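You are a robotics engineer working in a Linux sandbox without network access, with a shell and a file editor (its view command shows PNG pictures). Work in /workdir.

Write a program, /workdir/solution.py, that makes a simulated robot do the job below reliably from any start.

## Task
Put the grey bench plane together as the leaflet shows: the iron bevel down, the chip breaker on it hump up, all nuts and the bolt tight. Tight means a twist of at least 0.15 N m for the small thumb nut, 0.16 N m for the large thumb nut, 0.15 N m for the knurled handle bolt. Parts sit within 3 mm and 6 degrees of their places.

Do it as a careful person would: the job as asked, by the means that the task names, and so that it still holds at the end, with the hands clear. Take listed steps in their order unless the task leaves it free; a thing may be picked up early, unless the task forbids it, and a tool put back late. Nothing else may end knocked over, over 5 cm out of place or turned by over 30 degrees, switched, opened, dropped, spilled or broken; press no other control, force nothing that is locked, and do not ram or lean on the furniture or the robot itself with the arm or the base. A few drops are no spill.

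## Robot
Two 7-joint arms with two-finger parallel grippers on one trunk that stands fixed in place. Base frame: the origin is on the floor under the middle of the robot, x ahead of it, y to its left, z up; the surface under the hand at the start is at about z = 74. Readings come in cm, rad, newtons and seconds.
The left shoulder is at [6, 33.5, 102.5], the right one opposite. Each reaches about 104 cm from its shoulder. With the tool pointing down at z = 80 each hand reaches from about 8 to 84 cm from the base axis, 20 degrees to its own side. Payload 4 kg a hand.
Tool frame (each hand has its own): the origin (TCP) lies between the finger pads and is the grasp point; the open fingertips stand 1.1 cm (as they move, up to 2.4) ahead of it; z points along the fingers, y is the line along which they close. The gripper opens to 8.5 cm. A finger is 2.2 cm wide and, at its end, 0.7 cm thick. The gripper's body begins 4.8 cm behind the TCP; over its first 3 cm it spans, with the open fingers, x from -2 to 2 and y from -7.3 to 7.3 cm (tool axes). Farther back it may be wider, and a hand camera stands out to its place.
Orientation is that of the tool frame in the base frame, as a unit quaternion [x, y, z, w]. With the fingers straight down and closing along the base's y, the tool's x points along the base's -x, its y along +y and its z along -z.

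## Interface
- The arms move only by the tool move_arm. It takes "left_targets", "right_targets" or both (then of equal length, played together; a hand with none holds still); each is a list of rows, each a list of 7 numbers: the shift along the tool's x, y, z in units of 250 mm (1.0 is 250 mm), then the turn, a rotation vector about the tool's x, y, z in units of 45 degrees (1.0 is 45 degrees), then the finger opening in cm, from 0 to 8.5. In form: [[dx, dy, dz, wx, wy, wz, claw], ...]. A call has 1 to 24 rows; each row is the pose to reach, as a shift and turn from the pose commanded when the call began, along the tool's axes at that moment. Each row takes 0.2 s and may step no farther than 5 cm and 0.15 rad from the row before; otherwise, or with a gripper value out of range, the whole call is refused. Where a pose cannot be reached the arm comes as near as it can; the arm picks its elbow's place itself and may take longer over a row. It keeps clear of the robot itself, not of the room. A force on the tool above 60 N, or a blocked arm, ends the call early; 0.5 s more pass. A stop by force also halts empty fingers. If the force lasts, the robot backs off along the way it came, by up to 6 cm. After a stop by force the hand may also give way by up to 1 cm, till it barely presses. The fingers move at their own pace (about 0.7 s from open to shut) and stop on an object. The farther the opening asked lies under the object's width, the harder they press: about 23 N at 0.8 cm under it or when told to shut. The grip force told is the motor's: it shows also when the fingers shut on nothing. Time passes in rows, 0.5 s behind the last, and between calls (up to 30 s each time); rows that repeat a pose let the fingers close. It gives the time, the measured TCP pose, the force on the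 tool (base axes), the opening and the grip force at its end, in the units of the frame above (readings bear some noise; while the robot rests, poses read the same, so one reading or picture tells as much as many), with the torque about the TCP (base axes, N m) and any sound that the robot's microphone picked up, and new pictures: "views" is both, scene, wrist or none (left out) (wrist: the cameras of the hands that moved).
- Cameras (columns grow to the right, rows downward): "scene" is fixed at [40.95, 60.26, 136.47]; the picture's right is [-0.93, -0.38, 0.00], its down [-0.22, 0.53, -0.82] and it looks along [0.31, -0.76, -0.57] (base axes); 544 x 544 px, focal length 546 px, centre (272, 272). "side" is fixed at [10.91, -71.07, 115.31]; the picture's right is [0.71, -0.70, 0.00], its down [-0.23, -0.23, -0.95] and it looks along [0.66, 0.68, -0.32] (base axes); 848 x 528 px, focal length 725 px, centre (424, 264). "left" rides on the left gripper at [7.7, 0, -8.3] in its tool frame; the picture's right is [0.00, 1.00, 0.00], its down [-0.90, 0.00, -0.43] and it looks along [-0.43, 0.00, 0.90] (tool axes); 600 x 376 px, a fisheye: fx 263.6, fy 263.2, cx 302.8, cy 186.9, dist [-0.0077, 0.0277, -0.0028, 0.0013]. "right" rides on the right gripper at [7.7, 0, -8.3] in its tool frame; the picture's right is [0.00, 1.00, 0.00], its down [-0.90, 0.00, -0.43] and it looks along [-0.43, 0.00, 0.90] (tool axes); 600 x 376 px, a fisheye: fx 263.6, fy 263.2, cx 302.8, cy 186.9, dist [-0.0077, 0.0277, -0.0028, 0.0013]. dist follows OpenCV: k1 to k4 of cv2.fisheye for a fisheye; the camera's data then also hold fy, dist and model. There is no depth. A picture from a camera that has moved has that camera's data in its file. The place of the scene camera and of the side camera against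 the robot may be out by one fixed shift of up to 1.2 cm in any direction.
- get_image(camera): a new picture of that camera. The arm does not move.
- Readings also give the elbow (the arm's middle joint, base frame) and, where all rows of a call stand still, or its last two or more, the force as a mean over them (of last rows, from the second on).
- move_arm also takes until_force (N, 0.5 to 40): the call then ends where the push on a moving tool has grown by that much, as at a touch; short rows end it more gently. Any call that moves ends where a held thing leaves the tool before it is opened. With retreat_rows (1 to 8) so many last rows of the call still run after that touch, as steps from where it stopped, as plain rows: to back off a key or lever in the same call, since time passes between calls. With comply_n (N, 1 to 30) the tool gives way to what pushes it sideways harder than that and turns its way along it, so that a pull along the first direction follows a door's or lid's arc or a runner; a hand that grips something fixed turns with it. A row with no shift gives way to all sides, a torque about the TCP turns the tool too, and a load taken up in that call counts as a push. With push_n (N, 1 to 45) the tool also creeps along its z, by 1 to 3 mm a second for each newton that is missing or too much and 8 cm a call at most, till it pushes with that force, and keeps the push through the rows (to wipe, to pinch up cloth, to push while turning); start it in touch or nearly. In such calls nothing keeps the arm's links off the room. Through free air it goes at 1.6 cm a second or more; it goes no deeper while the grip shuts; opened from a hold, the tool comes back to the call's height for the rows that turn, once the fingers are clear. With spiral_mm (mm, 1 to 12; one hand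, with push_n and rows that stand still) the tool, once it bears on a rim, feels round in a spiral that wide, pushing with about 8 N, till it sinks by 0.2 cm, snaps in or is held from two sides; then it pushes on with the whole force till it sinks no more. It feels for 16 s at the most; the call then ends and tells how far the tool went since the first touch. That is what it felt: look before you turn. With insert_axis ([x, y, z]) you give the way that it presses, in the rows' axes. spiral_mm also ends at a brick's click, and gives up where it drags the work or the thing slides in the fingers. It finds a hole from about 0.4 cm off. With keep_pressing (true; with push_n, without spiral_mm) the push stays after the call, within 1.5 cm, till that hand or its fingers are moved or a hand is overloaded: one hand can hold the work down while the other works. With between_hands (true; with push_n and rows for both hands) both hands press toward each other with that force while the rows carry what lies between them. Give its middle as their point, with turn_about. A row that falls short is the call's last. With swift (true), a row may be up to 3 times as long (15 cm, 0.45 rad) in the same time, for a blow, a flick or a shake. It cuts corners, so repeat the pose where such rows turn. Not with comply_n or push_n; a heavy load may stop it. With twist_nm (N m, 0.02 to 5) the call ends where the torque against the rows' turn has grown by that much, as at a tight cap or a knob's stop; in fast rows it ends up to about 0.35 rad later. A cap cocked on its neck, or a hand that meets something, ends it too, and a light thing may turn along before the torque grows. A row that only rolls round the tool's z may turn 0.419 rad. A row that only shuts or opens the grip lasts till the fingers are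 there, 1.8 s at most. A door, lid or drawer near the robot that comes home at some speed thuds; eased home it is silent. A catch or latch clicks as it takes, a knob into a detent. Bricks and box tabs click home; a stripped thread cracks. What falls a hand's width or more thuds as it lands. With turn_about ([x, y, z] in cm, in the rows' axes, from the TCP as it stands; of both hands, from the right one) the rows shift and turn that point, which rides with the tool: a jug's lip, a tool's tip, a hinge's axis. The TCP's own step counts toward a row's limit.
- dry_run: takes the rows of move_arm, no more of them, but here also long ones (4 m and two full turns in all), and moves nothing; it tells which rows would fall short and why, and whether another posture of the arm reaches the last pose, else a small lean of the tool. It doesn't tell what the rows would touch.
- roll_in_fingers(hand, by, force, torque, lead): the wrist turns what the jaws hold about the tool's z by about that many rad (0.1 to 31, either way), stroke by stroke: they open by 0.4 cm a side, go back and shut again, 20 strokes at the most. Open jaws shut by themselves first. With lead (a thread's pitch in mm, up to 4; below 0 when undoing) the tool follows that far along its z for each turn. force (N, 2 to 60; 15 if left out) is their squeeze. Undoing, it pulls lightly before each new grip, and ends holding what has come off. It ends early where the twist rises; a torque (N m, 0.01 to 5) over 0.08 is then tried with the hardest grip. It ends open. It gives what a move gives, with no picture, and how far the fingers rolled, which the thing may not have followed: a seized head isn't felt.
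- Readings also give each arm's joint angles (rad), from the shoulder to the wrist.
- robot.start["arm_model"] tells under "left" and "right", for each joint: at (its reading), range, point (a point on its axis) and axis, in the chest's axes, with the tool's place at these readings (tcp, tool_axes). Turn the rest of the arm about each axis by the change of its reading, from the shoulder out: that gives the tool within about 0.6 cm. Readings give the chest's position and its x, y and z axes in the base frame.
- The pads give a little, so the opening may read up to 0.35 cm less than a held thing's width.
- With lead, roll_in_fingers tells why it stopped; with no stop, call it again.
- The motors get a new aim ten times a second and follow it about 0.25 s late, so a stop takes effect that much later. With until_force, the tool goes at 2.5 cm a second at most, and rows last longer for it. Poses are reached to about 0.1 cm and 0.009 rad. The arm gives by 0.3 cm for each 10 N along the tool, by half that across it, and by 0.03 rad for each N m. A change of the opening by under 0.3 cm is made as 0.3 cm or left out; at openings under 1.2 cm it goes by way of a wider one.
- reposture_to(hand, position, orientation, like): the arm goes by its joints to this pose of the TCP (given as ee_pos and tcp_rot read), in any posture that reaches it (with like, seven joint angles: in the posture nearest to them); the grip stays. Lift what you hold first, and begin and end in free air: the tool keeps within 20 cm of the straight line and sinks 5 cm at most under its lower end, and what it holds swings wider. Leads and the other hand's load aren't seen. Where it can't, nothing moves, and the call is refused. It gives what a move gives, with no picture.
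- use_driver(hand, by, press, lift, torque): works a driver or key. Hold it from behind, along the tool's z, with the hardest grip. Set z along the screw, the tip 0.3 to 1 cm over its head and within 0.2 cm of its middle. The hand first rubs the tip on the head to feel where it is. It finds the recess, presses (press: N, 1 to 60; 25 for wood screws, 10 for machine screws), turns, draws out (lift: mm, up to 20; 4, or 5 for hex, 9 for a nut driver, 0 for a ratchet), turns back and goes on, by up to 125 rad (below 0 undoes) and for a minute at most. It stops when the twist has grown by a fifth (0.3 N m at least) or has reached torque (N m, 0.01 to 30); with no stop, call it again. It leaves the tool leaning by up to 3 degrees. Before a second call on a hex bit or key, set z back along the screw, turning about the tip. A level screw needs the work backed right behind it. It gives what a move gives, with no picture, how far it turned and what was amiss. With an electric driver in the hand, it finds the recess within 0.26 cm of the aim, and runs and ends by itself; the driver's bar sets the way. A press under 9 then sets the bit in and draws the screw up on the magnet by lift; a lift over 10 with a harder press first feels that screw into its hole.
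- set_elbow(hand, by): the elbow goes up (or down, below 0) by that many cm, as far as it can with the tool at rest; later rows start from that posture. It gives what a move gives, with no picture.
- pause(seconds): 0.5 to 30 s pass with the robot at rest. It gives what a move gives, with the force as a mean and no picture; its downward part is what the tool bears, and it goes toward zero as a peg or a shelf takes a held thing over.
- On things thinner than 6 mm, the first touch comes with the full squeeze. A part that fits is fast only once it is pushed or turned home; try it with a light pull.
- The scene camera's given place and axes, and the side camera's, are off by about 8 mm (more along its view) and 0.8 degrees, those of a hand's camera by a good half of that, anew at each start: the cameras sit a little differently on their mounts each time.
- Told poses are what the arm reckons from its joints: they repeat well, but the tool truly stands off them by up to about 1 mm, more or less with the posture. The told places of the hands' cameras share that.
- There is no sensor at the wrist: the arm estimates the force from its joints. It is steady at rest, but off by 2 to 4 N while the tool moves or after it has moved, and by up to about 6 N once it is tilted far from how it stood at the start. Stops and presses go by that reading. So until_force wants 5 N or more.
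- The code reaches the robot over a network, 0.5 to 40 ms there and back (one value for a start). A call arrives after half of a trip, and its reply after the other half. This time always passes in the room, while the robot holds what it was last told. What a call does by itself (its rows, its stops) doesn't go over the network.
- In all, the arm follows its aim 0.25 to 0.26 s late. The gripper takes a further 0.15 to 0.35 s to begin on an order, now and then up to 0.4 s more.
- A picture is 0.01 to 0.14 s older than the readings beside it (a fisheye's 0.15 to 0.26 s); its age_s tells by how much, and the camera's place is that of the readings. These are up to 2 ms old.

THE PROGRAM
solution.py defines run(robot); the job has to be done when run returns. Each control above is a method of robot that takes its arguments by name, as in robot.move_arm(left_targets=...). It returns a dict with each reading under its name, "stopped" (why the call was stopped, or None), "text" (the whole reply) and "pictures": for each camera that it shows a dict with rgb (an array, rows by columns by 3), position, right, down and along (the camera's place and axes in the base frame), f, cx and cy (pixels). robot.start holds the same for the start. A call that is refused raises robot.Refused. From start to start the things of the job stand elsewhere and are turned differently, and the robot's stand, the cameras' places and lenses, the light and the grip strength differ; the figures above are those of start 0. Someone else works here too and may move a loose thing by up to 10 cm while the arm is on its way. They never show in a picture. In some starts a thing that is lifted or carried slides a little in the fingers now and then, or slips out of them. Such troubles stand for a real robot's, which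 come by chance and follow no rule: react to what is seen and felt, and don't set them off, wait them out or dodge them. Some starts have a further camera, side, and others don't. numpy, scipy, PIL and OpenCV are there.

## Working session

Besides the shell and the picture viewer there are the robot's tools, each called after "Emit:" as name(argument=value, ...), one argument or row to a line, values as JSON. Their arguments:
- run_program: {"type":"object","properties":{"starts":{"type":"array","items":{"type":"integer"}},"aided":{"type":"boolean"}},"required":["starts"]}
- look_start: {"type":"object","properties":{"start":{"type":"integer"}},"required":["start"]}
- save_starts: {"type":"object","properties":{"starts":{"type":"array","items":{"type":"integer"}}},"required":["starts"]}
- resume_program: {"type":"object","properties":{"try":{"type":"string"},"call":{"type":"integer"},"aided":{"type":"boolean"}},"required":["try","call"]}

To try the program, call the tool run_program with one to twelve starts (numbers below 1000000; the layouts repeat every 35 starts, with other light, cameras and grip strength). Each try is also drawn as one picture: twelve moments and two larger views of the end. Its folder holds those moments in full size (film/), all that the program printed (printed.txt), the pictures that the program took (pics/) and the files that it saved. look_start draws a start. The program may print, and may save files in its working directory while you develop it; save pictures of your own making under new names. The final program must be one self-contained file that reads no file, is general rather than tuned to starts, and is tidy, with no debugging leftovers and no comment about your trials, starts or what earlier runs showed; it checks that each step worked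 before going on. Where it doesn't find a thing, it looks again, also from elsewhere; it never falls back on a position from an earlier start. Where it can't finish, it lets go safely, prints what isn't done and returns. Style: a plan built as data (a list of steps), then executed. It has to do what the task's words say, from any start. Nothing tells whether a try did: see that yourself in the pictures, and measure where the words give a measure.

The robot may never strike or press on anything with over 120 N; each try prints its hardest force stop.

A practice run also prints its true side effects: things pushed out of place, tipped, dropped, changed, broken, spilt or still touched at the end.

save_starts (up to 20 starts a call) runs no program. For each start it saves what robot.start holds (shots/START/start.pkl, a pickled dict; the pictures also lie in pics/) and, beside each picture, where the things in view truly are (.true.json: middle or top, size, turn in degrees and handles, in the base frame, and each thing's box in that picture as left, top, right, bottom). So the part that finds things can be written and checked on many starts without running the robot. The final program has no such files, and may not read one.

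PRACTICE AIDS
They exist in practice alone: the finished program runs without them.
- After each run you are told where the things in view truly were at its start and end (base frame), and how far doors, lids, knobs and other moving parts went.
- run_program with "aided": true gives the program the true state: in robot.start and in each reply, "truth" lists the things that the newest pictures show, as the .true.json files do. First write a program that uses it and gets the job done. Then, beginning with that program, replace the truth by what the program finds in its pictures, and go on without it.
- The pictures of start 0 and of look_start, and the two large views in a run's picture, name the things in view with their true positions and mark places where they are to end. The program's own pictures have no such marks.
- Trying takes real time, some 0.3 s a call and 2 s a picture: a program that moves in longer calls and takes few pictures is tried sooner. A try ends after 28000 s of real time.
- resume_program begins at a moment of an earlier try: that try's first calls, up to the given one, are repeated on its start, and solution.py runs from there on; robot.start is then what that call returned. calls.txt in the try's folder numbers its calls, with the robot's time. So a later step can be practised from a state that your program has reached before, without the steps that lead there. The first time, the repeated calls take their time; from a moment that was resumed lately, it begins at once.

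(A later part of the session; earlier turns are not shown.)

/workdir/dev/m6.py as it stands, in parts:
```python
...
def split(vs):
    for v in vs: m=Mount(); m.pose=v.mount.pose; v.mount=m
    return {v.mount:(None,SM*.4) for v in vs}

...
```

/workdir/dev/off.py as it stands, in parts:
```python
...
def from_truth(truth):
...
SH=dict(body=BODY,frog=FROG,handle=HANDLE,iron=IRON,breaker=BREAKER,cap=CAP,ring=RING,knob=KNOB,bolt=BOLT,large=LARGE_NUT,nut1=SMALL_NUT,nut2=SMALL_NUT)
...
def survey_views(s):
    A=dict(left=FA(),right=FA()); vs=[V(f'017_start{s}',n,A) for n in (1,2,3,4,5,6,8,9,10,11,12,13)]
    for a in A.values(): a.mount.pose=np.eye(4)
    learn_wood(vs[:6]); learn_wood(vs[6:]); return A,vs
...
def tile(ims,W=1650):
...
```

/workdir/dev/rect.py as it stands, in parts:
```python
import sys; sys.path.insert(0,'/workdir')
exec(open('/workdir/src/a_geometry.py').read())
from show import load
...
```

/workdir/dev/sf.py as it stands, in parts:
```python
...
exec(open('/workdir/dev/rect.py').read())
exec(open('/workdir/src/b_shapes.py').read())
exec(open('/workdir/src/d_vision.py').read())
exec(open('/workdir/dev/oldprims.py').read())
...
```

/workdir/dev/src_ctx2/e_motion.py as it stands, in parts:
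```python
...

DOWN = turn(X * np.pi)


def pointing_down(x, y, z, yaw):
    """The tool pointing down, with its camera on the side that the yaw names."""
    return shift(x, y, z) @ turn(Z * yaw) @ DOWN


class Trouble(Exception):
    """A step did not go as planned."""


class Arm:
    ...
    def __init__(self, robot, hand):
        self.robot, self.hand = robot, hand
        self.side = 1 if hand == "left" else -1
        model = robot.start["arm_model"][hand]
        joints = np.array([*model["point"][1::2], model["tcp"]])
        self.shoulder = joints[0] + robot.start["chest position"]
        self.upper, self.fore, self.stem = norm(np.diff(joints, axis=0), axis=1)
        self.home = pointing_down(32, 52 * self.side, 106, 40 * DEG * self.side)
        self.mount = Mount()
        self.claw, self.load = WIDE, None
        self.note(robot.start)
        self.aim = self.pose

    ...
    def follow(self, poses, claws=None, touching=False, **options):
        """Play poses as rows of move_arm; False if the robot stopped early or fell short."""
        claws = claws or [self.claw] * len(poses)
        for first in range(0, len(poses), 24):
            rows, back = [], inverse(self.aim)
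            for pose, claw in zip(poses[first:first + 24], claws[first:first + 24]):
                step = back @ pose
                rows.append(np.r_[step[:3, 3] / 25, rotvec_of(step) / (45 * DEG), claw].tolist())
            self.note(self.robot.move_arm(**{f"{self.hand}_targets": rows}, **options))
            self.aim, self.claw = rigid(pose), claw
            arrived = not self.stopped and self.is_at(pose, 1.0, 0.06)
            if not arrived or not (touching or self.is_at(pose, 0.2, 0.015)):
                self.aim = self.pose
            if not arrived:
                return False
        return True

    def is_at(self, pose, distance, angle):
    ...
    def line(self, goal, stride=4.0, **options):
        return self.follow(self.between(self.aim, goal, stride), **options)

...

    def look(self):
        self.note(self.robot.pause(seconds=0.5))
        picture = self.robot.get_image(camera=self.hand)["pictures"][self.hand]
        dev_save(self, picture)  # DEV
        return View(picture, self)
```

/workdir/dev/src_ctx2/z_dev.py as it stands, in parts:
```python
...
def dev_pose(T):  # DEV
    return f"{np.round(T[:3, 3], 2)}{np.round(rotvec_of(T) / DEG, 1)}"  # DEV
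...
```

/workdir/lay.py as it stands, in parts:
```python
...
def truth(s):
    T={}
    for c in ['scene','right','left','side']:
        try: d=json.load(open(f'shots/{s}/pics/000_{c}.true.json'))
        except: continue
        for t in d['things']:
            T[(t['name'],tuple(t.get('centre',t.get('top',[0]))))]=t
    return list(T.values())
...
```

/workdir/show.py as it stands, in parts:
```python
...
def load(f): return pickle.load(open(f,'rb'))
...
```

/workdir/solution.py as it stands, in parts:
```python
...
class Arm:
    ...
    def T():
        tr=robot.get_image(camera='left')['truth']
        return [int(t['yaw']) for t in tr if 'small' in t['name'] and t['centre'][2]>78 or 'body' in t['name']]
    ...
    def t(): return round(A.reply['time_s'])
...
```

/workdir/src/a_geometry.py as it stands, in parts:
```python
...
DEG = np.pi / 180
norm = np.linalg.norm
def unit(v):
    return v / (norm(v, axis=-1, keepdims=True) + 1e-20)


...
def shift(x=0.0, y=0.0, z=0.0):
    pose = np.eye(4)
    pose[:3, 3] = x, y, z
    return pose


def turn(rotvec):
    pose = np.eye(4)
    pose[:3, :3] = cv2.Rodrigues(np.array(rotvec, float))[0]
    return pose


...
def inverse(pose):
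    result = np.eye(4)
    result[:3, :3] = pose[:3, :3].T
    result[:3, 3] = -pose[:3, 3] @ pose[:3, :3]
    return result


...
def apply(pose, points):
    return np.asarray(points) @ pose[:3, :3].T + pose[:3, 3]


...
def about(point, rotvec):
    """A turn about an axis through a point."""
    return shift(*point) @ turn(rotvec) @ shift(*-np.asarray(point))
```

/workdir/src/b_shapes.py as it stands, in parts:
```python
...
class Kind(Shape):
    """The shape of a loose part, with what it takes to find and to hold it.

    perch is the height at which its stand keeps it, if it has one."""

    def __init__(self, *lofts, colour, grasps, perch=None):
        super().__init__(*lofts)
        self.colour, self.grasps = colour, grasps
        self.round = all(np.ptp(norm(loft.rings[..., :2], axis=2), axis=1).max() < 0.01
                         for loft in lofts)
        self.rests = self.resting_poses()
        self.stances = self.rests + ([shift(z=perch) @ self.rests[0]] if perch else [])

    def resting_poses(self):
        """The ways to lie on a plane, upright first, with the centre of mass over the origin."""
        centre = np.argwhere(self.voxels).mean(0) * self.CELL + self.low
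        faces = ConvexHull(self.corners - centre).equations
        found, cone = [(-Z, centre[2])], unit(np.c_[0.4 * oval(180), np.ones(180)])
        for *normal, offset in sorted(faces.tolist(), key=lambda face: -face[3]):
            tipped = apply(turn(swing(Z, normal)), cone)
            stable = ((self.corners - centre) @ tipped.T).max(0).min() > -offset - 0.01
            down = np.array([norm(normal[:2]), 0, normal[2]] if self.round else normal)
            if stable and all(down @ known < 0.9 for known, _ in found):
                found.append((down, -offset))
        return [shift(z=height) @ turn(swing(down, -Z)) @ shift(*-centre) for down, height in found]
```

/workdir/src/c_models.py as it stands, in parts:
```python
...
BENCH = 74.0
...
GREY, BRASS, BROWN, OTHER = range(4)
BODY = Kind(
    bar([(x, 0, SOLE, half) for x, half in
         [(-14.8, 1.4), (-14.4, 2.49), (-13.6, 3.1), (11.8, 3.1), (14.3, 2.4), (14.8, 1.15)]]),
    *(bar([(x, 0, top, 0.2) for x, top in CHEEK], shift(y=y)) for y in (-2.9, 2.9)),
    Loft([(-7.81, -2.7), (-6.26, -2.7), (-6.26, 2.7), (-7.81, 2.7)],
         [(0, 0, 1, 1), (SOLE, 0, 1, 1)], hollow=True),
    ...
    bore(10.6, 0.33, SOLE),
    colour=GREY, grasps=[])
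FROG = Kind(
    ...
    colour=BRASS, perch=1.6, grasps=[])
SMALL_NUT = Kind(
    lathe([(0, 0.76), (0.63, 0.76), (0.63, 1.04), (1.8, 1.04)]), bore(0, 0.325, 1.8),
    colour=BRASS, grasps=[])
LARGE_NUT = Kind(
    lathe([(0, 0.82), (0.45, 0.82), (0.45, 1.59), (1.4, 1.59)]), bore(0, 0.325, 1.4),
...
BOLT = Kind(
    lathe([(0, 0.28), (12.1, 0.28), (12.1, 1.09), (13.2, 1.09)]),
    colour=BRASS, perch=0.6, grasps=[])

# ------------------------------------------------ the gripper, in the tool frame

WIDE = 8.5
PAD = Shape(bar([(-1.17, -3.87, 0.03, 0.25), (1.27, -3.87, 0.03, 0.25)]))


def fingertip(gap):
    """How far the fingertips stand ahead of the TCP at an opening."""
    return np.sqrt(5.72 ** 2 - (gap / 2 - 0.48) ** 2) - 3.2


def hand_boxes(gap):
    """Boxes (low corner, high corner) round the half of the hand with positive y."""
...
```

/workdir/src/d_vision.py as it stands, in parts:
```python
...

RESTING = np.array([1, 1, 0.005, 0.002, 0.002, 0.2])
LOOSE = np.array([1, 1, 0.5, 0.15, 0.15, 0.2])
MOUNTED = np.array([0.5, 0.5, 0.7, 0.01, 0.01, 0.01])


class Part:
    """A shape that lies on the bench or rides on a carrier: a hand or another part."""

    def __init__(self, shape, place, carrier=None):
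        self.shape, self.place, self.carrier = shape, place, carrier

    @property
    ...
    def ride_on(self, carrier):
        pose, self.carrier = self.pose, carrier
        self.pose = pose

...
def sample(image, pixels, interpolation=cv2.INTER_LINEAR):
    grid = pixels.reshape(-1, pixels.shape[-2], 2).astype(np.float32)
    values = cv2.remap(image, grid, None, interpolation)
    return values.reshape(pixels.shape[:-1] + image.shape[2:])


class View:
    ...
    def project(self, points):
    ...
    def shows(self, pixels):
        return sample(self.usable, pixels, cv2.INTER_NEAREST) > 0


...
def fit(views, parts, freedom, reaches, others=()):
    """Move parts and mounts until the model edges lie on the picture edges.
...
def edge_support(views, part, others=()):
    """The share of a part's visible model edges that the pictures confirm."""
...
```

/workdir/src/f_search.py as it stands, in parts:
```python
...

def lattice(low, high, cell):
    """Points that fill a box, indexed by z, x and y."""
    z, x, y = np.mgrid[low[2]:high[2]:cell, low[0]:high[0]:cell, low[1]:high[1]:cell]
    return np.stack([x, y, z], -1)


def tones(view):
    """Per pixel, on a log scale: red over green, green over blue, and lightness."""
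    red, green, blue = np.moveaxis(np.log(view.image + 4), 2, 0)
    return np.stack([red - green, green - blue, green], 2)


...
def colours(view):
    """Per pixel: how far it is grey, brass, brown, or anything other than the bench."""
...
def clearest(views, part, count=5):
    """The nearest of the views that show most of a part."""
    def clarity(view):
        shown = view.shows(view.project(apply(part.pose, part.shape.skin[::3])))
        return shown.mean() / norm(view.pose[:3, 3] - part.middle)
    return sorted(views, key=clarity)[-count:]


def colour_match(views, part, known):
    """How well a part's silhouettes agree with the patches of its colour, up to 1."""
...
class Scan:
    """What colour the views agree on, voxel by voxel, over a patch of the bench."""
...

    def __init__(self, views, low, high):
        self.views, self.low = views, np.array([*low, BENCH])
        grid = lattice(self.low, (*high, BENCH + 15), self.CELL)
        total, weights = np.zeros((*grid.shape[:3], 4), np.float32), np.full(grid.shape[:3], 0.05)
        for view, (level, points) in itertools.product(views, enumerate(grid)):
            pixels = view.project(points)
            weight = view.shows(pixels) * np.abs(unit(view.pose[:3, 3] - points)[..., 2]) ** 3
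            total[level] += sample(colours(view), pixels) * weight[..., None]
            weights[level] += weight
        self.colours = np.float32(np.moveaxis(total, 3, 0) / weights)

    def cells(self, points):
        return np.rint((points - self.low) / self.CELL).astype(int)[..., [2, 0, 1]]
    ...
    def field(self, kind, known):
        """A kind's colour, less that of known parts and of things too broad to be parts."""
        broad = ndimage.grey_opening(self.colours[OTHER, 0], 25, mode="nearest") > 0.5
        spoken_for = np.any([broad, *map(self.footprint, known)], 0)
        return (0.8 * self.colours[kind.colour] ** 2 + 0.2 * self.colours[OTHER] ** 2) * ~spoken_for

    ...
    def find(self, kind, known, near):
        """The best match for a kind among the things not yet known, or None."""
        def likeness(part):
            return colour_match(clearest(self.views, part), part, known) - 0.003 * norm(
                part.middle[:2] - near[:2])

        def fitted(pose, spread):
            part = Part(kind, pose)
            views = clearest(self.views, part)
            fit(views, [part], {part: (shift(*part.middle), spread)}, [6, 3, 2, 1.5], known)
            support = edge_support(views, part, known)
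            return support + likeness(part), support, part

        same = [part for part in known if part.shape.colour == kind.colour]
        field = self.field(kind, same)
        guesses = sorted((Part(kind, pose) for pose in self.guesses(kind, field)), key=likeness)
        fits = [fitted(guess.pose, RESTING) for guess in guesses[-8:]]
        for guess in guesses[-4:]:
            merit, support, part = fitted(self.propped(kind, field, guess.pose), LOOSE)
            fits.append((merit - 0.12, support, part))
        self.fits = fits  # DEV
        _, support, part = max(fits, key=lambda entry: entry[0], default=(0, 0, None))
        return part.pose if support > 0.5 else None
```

```bash
cd /workdir; python3 - <<'E'
p='src/c_models.py'; s=open(p).read()
b=s.index('# ------------------------------------------------ the gripper')
parts,grip=s[:b].rstrip()+'\n','\n\n'+s[b:]
grip=grip.replace("WIDE = 8.5\n","WIDE = 8.5\nSPARE = 1.5\n")
grip+='''

def hand_points(tool, gap):
    """Points spread through the hand."""
    half = np.concatenate([
        np.stack(np.meshgrid(*(np.linspace(a, b, int((b - a) / 1.2) + 3) for a, b in box.T)),
                 -1).reshape(-1, 3) for box in hand_boxes(gap)])
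    return apply(tool, np.concatenate([half, half * [1, -1, 1]]))


def clearance(tool, gap, points):
    """How near the hand comes to any of some points, up to 4 cm."""
    x, y, z = apply(inverse(tool), points).T
    near = np.stack([x, np.abs(y), z], 1)[(np.abs(x - 2) < 12) & (np.abs(y) < 11) & (z < 6.5)]
    boxes = hand_boxes(gap)
    outside = np.maximum(boxes[:, :1] - near, near - boxes[:, 1:]).clip(0)
    return norm(outside, axis=2).min(initial=4)


def lowest(tool, gap):
    """The height of the hand's lowest corner."""
    upward = np.array([tool[2, 0], -abs(tool[2, 1]), tool[2, 2]])
    return tool[2, 3] + (hand_boxes(gap) * upward).min(1).sum(1).min()


@dataclass(eq=False)
class Grasp:
    """Where the tool stands in a part's frame to hold it across a width."""

    tool: np.ndarray
    width: float
    fitting: float  # how well it suits putting the part on, from 0 to 1
    overhang: float  # how far the fingertips reach past the part where nothing stops them


def grasps(width, x, z, pitch=0, fitting=0.0, overhang=0.0, frame=np.eye(4)):
    """Fingers closing along y with their tips at x and z, the camera on either side."""
    tool = frame @ shift(x, 0, z) @ turn(Y * pitch * DEG) @ DOWN @ shift(z=-fingertip(width))
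    return [Grasp(tool, width, fitting, overhang),
            Grasp(tool @ turn(Z * np.pi), width, 0.7 * fitting, overhang)]
'''
G={
'BODY':"grasps(6.2, -1.6, 0.6)",
'FROG':"""[
        *grasps(5.2, -4.6, 3.6, fitting=1), *grasps(5.2, -6.7, 1.3, 40),
        *grasps(3.6, -0.4, 0.36, 90), *grasps(3.6, 0, 0.9, 180),
        *(grasp for pitch in (0, 40, 140, 180) for grasp in grasps(
            0.72, 0, 0, pitch, frame=shift(-0.1, 0, 0.36) @ turn(X * 90 * DEG)))]""",
'HANDLE':"""[
        *grasps(2.39, -0.2, 8.5, fitting=1), *grasps(2.39, -0.2, 8, 30), *grasps(2.39, 0, 8, -30),
        *grasps(2.33, 0.8, 2.5, 180),
        *(grasp for pitch in (-90, -45, 45, 90) for grasp in grasps(
            3.25, -0.35 * np.sign(pitch), 0, pitch,
            frame=shift(0.5, 0, 6.3) @ turn(-Y * 21 * DEG) @ turn(Z * 90 * DEG)))]""",
'IRON':"""[
        *grasps(5.1, 2.5, -0.5, fitting=1, overhang=0.6),
        *grasps(5.1, -1, 0.76, 180, overhang=0.6), *grasps(5.1, 6, 0.76, 180, overhang=0.6)]""",
'BREAKER':"""[
        *grasps(5.1, 1.1, -0.5, fitting=1, overhang=0.6),
        *grasps(5.1, -2.2, 0.68, 180, overhang=0.6), *grasps(5.1, 4, 0.68, 180, overhang=0.6)]""",
'CAP':"[\n        *grasps(2.5, 3.2, 0.05, fitting=1, overhang=0.1), *grasps(4.82, -2.3, 0.72, 180)]",
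'SMALL_NUT':"""[
        grasps(2.08, 0, 0.6, fitting=1)[0], *grasps(2.08, -0.2, 0.65, 25),
        *grasps(2.08, -0.07, 0.98, 45), grasps(1.52, 0, 0.42, 180)[0]]""",
'LARGE_NUT':"""[
        grasps(3.15, 0, 0.45, fitting=1)[0], *grasps(3.15, -0.4, 0.6, 22),
        *grasps(3.15, -0.45, 0.95, 45), grasps(1.64, 0, 0.38, 180)[0]]""",
'RING':"[grasps(3.18, 0, 0.15, fitting=1)[0], *grasps(3.18, -0.5, 0.54, 22)]",
'KNOB':"""[
        grasps(3.5, 0, 2.3, fitting=1)[0], *grasps(3.5, -0.45, 2.6, 25),
        *grasps(3.5, -0.6, 2.9, 42), grasps(2.65, 0, 0.9, 180)[0]]""",
'BOLT':"[\n        grasps(2.2, 0, 12.2, fitting=1)[0], *grasps(0.56, -0.65, 9.3, 90)]",
}
for k,g in G.items():
    i=parts.index('\n'+k+' = Kind'); j=parts.index('grasps=[]',i)
    parts=parts[:j]+'grasps='+g+parts[j+9:]
open(p,'w').write(grip+parts)

p='src/a_geometry.py'; s=open(p).read()
s+='''

DOWN = turn(X * np.pi)


def pointing_down(x, y, z, yaw):
    """The tool pointing down, with its camera on the side that the yaw names."""
    return shift(x, y, z) @ turn(Z * yaw) @ DOWN
'''
open(p,'w').write(s)

p='src/b_shapes.py'; s=open(p).read()
s=s.replace('''        self.rests = self.resting_poses()
''','''        self.twins = [turn(Z * k * 15 * DEG) for k in range(24 if self.round else 1)]
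        if self.round and np.ptp(lofts[0].levels[:, 2]) == 0:
            self.twins += [about(self.middle, X * np.pi) @ twin for twin in self.twins]
        self.rests = self.resting_poses()
''').replace('''    perch is the height at which its stand keeps it, if it has one."""''','''    perch is the height at which its stand keeps it, if it has one; twins are the turns that
    leave it looking the same."""''')
open(p,'w').write(s)

p='src/d_vision.py'; s=open(p).read()
s=s.replace('''    def __init__(self, shape, place, carrier=None):
        self.shape, self.place, self.carrier = shape, place, carrier
''','''    def __init__(self, shape, place, carrier=None, lost=False):
        self.shape, self.place, self.carrier, self.lost = shape, place, carrier, lost
''')
s=s.replace('''RESTING = np.array([1, 1, 0.005, 0.002, 0.002, 0.2])
LOOSE = np.array([1, 1, 0.5, 0.15, 0.15, 0.2])
MOUNTED = np.array([0.5, 0.5, 0.7, 0.01, 0.01, 0.01])
''','''# How far a thing may be from where it is expected: cm along x, y and z, then rad about them.
CAMERA = (0.5, 0.5, 0.7, 0.01, 0.01, 0.01)
RESTING = (1, 1, 0.005, 0.002, 0.002, 0.2)
NEARBY = (1, 1, 0.08, 0.004, 0.004, 0.1)
LOOSE = (1, 1, 0.5, 0.15, 0.15, 0.2)
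GRIPPED = (0.2, 0.1, 0.02, 0.01, 0.02, 0.01)
SLID = (0.6, 0.1, 0.6, 0.01, 0.25, 0.01)
PINNED = (0.1, 0.1, 0.003, 0.001, 0.001, 0.02)
SEATED = (0.1, 0.1, 0.3, 0.03, 0.03, 0.05)
''')
s+='''

def best_fit(views, part, trials, others=()):
    """Fit a part from several (pose, frame, spread, reaches); return the best one's support.

    A later trial has to do clearly better than an earlier one."""
    best, support = part.pose, -1
    for pose, frame, spread, reaches in trials:
        part.pose = pose
        fit(views, [part], {part: (frame, spread)}, reaches, others)
        found = edge_support(views, part, others)
        if found > support + 0.06:
            best, support = part.pose, found
        if support > 0.78:
            break
    part.pose = best
    return support
'''
open(p,'w').write(s)

p='src/e_motion.py'; s=open(p).read()
a=s.index('DOWN = turn'); b=s.index('class Trouble')
s=s[:a]+s[b:]
s=s.replace("self.claw, self.load = WIDE, None","self.claw, self.load, self.grasp = WIDE, None, None")
s=s.replace('''            if not arrived:
                return False
        return True
''','''            self.check_load()
            if not arrived:
                return False
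        return True

    def check_load(self):
        if self.load and (self.squeeze < 4 or self.gap < 0.7 * self.grasp.width - 0.2):
            self.load.ride_on(None)
            self.load.lost, self.load = True, None
            self.grip(self.grasp.width + SPARE)
            raise Trouble("it slipped out of the fingers")
''')
s=s.replace('''        picture = self.robot.get_image''','''        self.check_load()
        picture = self.robot.get_image''')
s=s.replace('''    def look(self):''','''    def let_go(self, carrier=None, back=5.0):
        """Leave the load to a carrier or to the bench, and draw the fingers off it."""
        self.load.ride_on(carrier)
        self.load = None
        self.grip(self.gap + 0.9)
        if back:
            self.line(self.aim @ shift(z=-back), 2.0)

    def look(self):''')
open(p,'w').write(s)

p='src/f_search.py'; s=open(p).read()
s=s.replace('''        grid = lattice(self.low, (*high, BENCH + 15), self.CELL)
        total, weights = np.zeros((*grid.shape[:3], 4), np.float32), np.full(grid.shape[:3], 0.05)
        for view, (level, points) in itertools.product(views, enumerate(grid)):
''','''        self.grid = lattice(self.low, (*high, BENCH + height), self.CELL)
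        weights = np.full(self.grid.shape[:3], 0.01)
        total = weights[..., None] * (np.arange(4) == OTHER)
        for view, (level, points) in itertools.product(views, enumerate(self.grid)):
''').replace("def __init__(self, views, low, high):","def __init__(self, views, low, high, height=19.0):")
s=s.replace('''        self.colours = np.float32(np.moveaxis(total, 3, 0) / weights)
''','''        self.colours = np.float32(np.moveaxis(total, 3, 0) / weights)
        self.broad = ndimage.grey_opening(self.colours[OTHER, 0], 27, mode="nearest") > 0.5
''').replace('''        broad = ndimage.grey_opening(self.colours[OTHER, 0], 25, mode="nearest") > 0.5
        spoken_for = np.any([broad,''','''        spoken_for = np.any([self.broad,''')
s=s.replace('''        _, support, part = max(fits, key=lambda entry: entry[0], default=(0, 0, None))
        return part.pose if support > 0.5 else None
''','''        merit, support, part = max(fits, key=lambda entry: entry[0], default=(0, 0, None))
        print(f"   find {merit:.2f} {support:.2f}", part and dev_pose(part.pose))  # DEV
        return part.pose if support > 0.45 and merit > 0.8 else None


def calibrate(views):
    """Fit the cameras' mounts to the plane's body; False if it does not show."""
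    scan = Scan(views, *WORKSPACE, height=8)
    guesses = [Part(BODY, pose) for pose in scan.guesses(BODY, scan.field(BODY, []))]
    guesses.sort(key=lambda guess: -colour_match(clearest(views, guess), guess, []))
    mounts = {view.mount: (None, CAMERA) for view in views}
    for body in [guess for guess in guesses if guess.pose[2, 2] > 0.9][:8]:
        fit(views, [body], {body: (body.pose, RESTING), **mounts}, [12, 8, 5, 3, 2, 1.5])
        print("   calibrate", edge_support(views, body), *[dev_pose(m.pose) for m in mounts])  # DEV
        if edge_support(views, body) > 0.6:
            return True
        for mount in mounts:
            mount.pose = np.eye(4)
    return False


class Ground:
    """What stands on the bench besides the parts, and where the bench is bare."""

    BOARD, BLOCK, LEAFLET = 0.9, 4.9, 27.0

    def __init__(self, scan, parts):
        floor, other = scan.grid[0], scan.colours[OTHER]
        ours = np.any([np.zeros_like(scan.broad), *map(scan.footprint, parts)], 0)
        away = ndimage.distance_transform_edt(~ours) * scan.CELL
        top = self.bench_top(other[0] < 0.3)
        filled = np.cumprod(other > 0.75, 0) | (scan.colours[BRASS] > 0.7)
        heights = np.max(filled * (scan.grid[..., 2] - BENCH), 0)
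        depth = ndimage.maximum_filter1d(np.cumsum(scan.broad & top, 0), 17, 1) * scan.CELL
        heights = np.where(scan.broad, np.minimum(1 + 2.8 * depth, self.LEAFLET), heights)
        heights[ndimage.binary_dilation(scan.broad, iterations=3) & ~scan.broad] = 0
        heights = np.maximum(heights * (away > 1), self.BOARD * self.stands(scan, top & (away > 1)))
        for part in parts:
            if part.shape is BOLT and part.pose[2, 2] > 0.9:
                heights[norm(floor[..., :2] - part.pose[:2, 3], axis=2) < 3] = self.BLOCK
        solid = np.arange(0, self.LEAFLET, scan.CELL)[:, None, None] < heights * top
        cells = np.argwhere(solid & ~ndimage.binary_erosion(solid))
        cells = cells[(cells[:, 0] > 0) & (cells.sum(1) % 2 == 0)]
        self.points = cells[:, [1, 2, 0]] * scan.CELL + scan.low
        self.taken = floor[~top | (heights > 0)][:, :2]
        self.heights = heights * top - ~top  # DEV

    @staticmethod
    def bench_top(wood):
        """The rectangle round the largest stretch of wood."""
        labels = ndimage.label(ndimage.binary_opening(wood, iterations=2))[0]
        cells = np.argwhere(labels == np.bincount(labels[labels > 0]).argmax())
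        corners = cv2.boxPoints(cv2.minAreaRect(np.float32(cells[:, ::-1])))
        mask = cv2.fillConvexPoly(np.zeros(wood.shape, np.uint8), np.int32(np.rint(corners)), 1)
        return cv2.erode(mask, np.ones((7, 7), np.uint8)) > 0

    @staticmethod
    def stands(scan, region):
        """Where outlines other than the seams between planks give wooden stands away."""
        total, weights = 0, 0.05
        for view in scan.views:
            smooth = cv2.GaussianBlur(tones(view), (0, 0), 0.8) * np.float32([3, 3, 1])
            edges = norm(cv2.morphologyEx(smooth, cv2.MORPH_GRADIENT, np.ones((3, 3))), axis=2)
            pixels = view.project(scan.grid[1])
            weight = view.shows(pixels) * unit(view.pose[:3, 3] - scan.grid[1])[..., 2] ** 3
            total += weight * sample(cv2.dilate(edges, np.ones((3, 3))), pixels).clip(0, 0.25)
            weights += weight
        edges = total / weights
        grain = ndimage.percentile_filter(edges, 25, (1, 91))
        outlines = region & (edges > np.maximum(0.175, 0.1 + 0.6 * grain))
        return ndimage.binary_opening(ndimage.grey_closing(outlines, 9), np.ones((7, 7))) & region
''')
s=s.replace('''def lattice(''','''WORKSPACE = (24, -60), (100, 54)


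def lattice(''')
open(p,'w').write(s)
E
cat > /tmp/t3.py <<'E'
exec(open('/workdir/dev/off.py').read()); cv2.setNumThreads(1)
for S in map(int,sys.argv[1:]):
  A,vs=survey_views(S); T=from_truth(truth(S%35)); t0=time.time()
  import io,contextlib
  with contextlib.redirect_stdout(io.StringIO()): assert calibrate(vs)
  sc=Scan(vs,*WORKSPACE); P={}; out=[]
  for n in 'body frog iron breaker cap handle knob ring large nut1 nut2 bolt'.split():
    k=SH[n]
    with contextlib.redirect_stdout(io.StringIO()): p=sc.find(k,list(P.values()),P['iron' if n=='breaker' else 'body'].middle if P else np.array([58,0]))
    def err(q): return min(norm(apply(q,k.middle)-t.middle) for t in T.values() if t.shape is k)
    m,s,q=max(sc.fits,key=lambda f:f[0]); out.append(f"{n}:{m:.1f}/{s:.2f}/{err(q.pose):.1f}"+('' if q.pose[2,2]>.99 else f'/z{q.pose[2,2]:.1f}')+('' if k.round or q.pose[:3,0]@T[n].pose[:3,0]>.9 else '/REV'))
    if p is not None: P[n]=Part(k,p)
  g=Ground(sc,list(P.values())); print(S,round(time.time()-t0),len(g.points),*out)
  pickle.dump(({n:p.pose for n,p in P.items()},[a.mount.pose for a in A.values()],g.__dict__),open(f'/workdir/dev/det{S}.pkl','wb'))
E
export OMP_NUM_THREADS=1 OPENBLAS_NUM_THREADS=1; timeout 560 python3 /tmp/t3.py 69 62 50 63 68 > /tmp/o1 2>&1 & timeout 560 python3 /tmp/t3.py 53 37 58 54 >/tmp/o2 2>&1; wait; cat /tmp/o1 /tmp/o2
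cat > /tmp/t4.py <<'E'
exec(open('/workdir/dev/off.py').read())
ims=[]
for f in sorted(glob.glob('/workdir/dev/det*.pkl')):
    P,ms,g=pickle.load(open(f,'rb')); h=g['heights']
    im=cv2.applyColorMap((np.sqrt(h.clip(0)/27)*255).astype(np.uint8),cv2.COLORMAP_JET); im[h==0]=200; im[h<0]=60
    for n,p in P.items():
        c=np.rint((apply(p,SH[n].skin)[:,:2]-WORKSPACE[0])/.4).astype(int); im[c[:,0],c[:,1]]=(0,0,0)
    ims.append(cv2.resize(im[::-1,::-1],None,fx=1.6,fy=1.6,interpolation=cv2.INTER_NEAREST))
tile(ims,1400)
E
python3 /tmp/t4.py
```

```text
69 68 30505 body:1.4/0.75/0.1 frog:1.5/0.87/0.1 iron:1.7/0.91/0.1 breaker:1.8/0.88/0.1 cap:1.5/0.78/0.4 handle:1.5/0.84/2.1/z0.4 knob:1.6/0.92/0.0 ring:1.8/0.96/0.1/z-1.0 large:1.6/0.91/0.1 nut1:1.7/0.96/0.1 nut2:1.6/0.92/0.0 bolt:1.1/0.75/27.8/z0.1
62 64 27909 body:1.7/0.89/0.1 frog:1.5/0.89/0.1 iron:1.7/0.91/0.1 breaker:1.8/0.88/0.1 cap:1.6/0.85/0.1 handle:1.3/0.67/0.9 knob:1.4/0.84/0.1 ring:0.4/0.36/43.6 large:1.6/0.86/0.1 nut1:1.5/0.85/0.1 nut2:1.6/0.88/0.0 bolt:0.6/0.26/52.0/z1.0
50 62 16567 body:1.5/0.84/0.1 frog:1.5/0.88/0.0 iron:1.8/0.94/0.1 breaker:1.7/0.85/0.1 cap:1.6/0.85/0.1 handle:1.4/0.80/0.0 knob:1.5/0.93/0.1 ring:1.6/0.94/0.0/z-1.0 large:1.7/0.88/0.1 nut1:1.6/0.92/0.0 nut2:1.5/0.93/0.1 bolt:1.0/0.64/0.0
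63 60 24914 body:1.4/0.89/0.2 frog:1.5/0.88/0.1 iron:1.8/0.93/0.1 breaker:1.8/0.87/0.1 cap:1.6/0.81/0.1 handle:1.4/0.91/0.1 knob:1.3/0.80/0.1 ring:1.8/0.95/0.1/z-1.0 large:1.8/0.94/0.1 nut1:1.6/0.88/0.1 nut2:1.6/0.88/0.2 bolt:1.1/0.77/31.0/z0.1
68 64 27139 body:1.4/0.75/0.0 frog:1.3/0.64/0.2 iron:1.5/0.77/0.0 breaker:1.5/0.80/0.3 cap:1.3/0.62/0.1 handle:1.2/0.68/0.1 knob:0.9/0.40/0.1 ring:1.6/0.79/0.1 large:1.5/0.76/0.1 nut1:1.4/0.70/0.1 nut2:1.2/0.62/0.1 bolt:0.9/0.56/54.2/z0.1
53 70 21088 body:1.6/0.87/0.0 frog:1.4/0.74/0.1 iron:1.7/0.91/0.0 breaker:1.8/0.90/0.0 cap:1.6/0.80/0.1 handle:1.3/0.76/0.0 knob:1.6/0.90/0.3/z0.1 ring:1.5/0.82/0.1/z-1.0 large:1.8/0.90/0.1 nut1:1.6/0.83/0.0 nut2:1.6/0.93/0.0 bolt:0.9/0.61/0.1
37 66 21349 body:1.4/0.76/0.0 frog:1.3/0.79/0.1 iron:1.7/0.88/0.1 breaker:1.7/0.86/0.0 cap:1.6/0.80/0.1 handle:1.2/0.86/0.4 knob:1.5/0.82/0.1 ring:1.2/0.91/0.0/z-1.0 large:1.7/0.86/0.1 nut1:1.5/0.79/0.1 nut2:1.4/0.72/0.1 bolt:0.8/0.41/72.2/z0.1
58 62 23387 body:1.5/0.86/0.1 frog:1.4/0.89/0.1 iron:1.8/0.92/0.1 breaker:1.8/0.87/0.1 cap:1.6/0.80/0.1 handle:1.4/0.86/0.0 knob:1.5/0.93/0.1 ring:1.6/0.96/0.1/z-1.0 large:1.6/0.92/0.1 nut1:1.5/0.89/0.1 nut2:1.3/0.54/0.1/z-1.0 bolt:0.8/0.36/77.2/z0.1
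54 62 20049 body:1.5/0.74/0.0 frog:1.4/0.84/0.1 iron:1.6/0.82/0.0 breaker:1.6/0.71/0.1 cap:1.5/0.69/0.1 handle:1.4/0.93/0.1 knob:1.6/0.92/0.1 ring:1.6/0.94/0.1/z-1.0 large:1.7/0.91/0.1 nut1:1.6/0.85/0.1 nut2:1.5/0.87/0.2/z1.0 bolt:0.7/0.27/36.8/z-1.0
```

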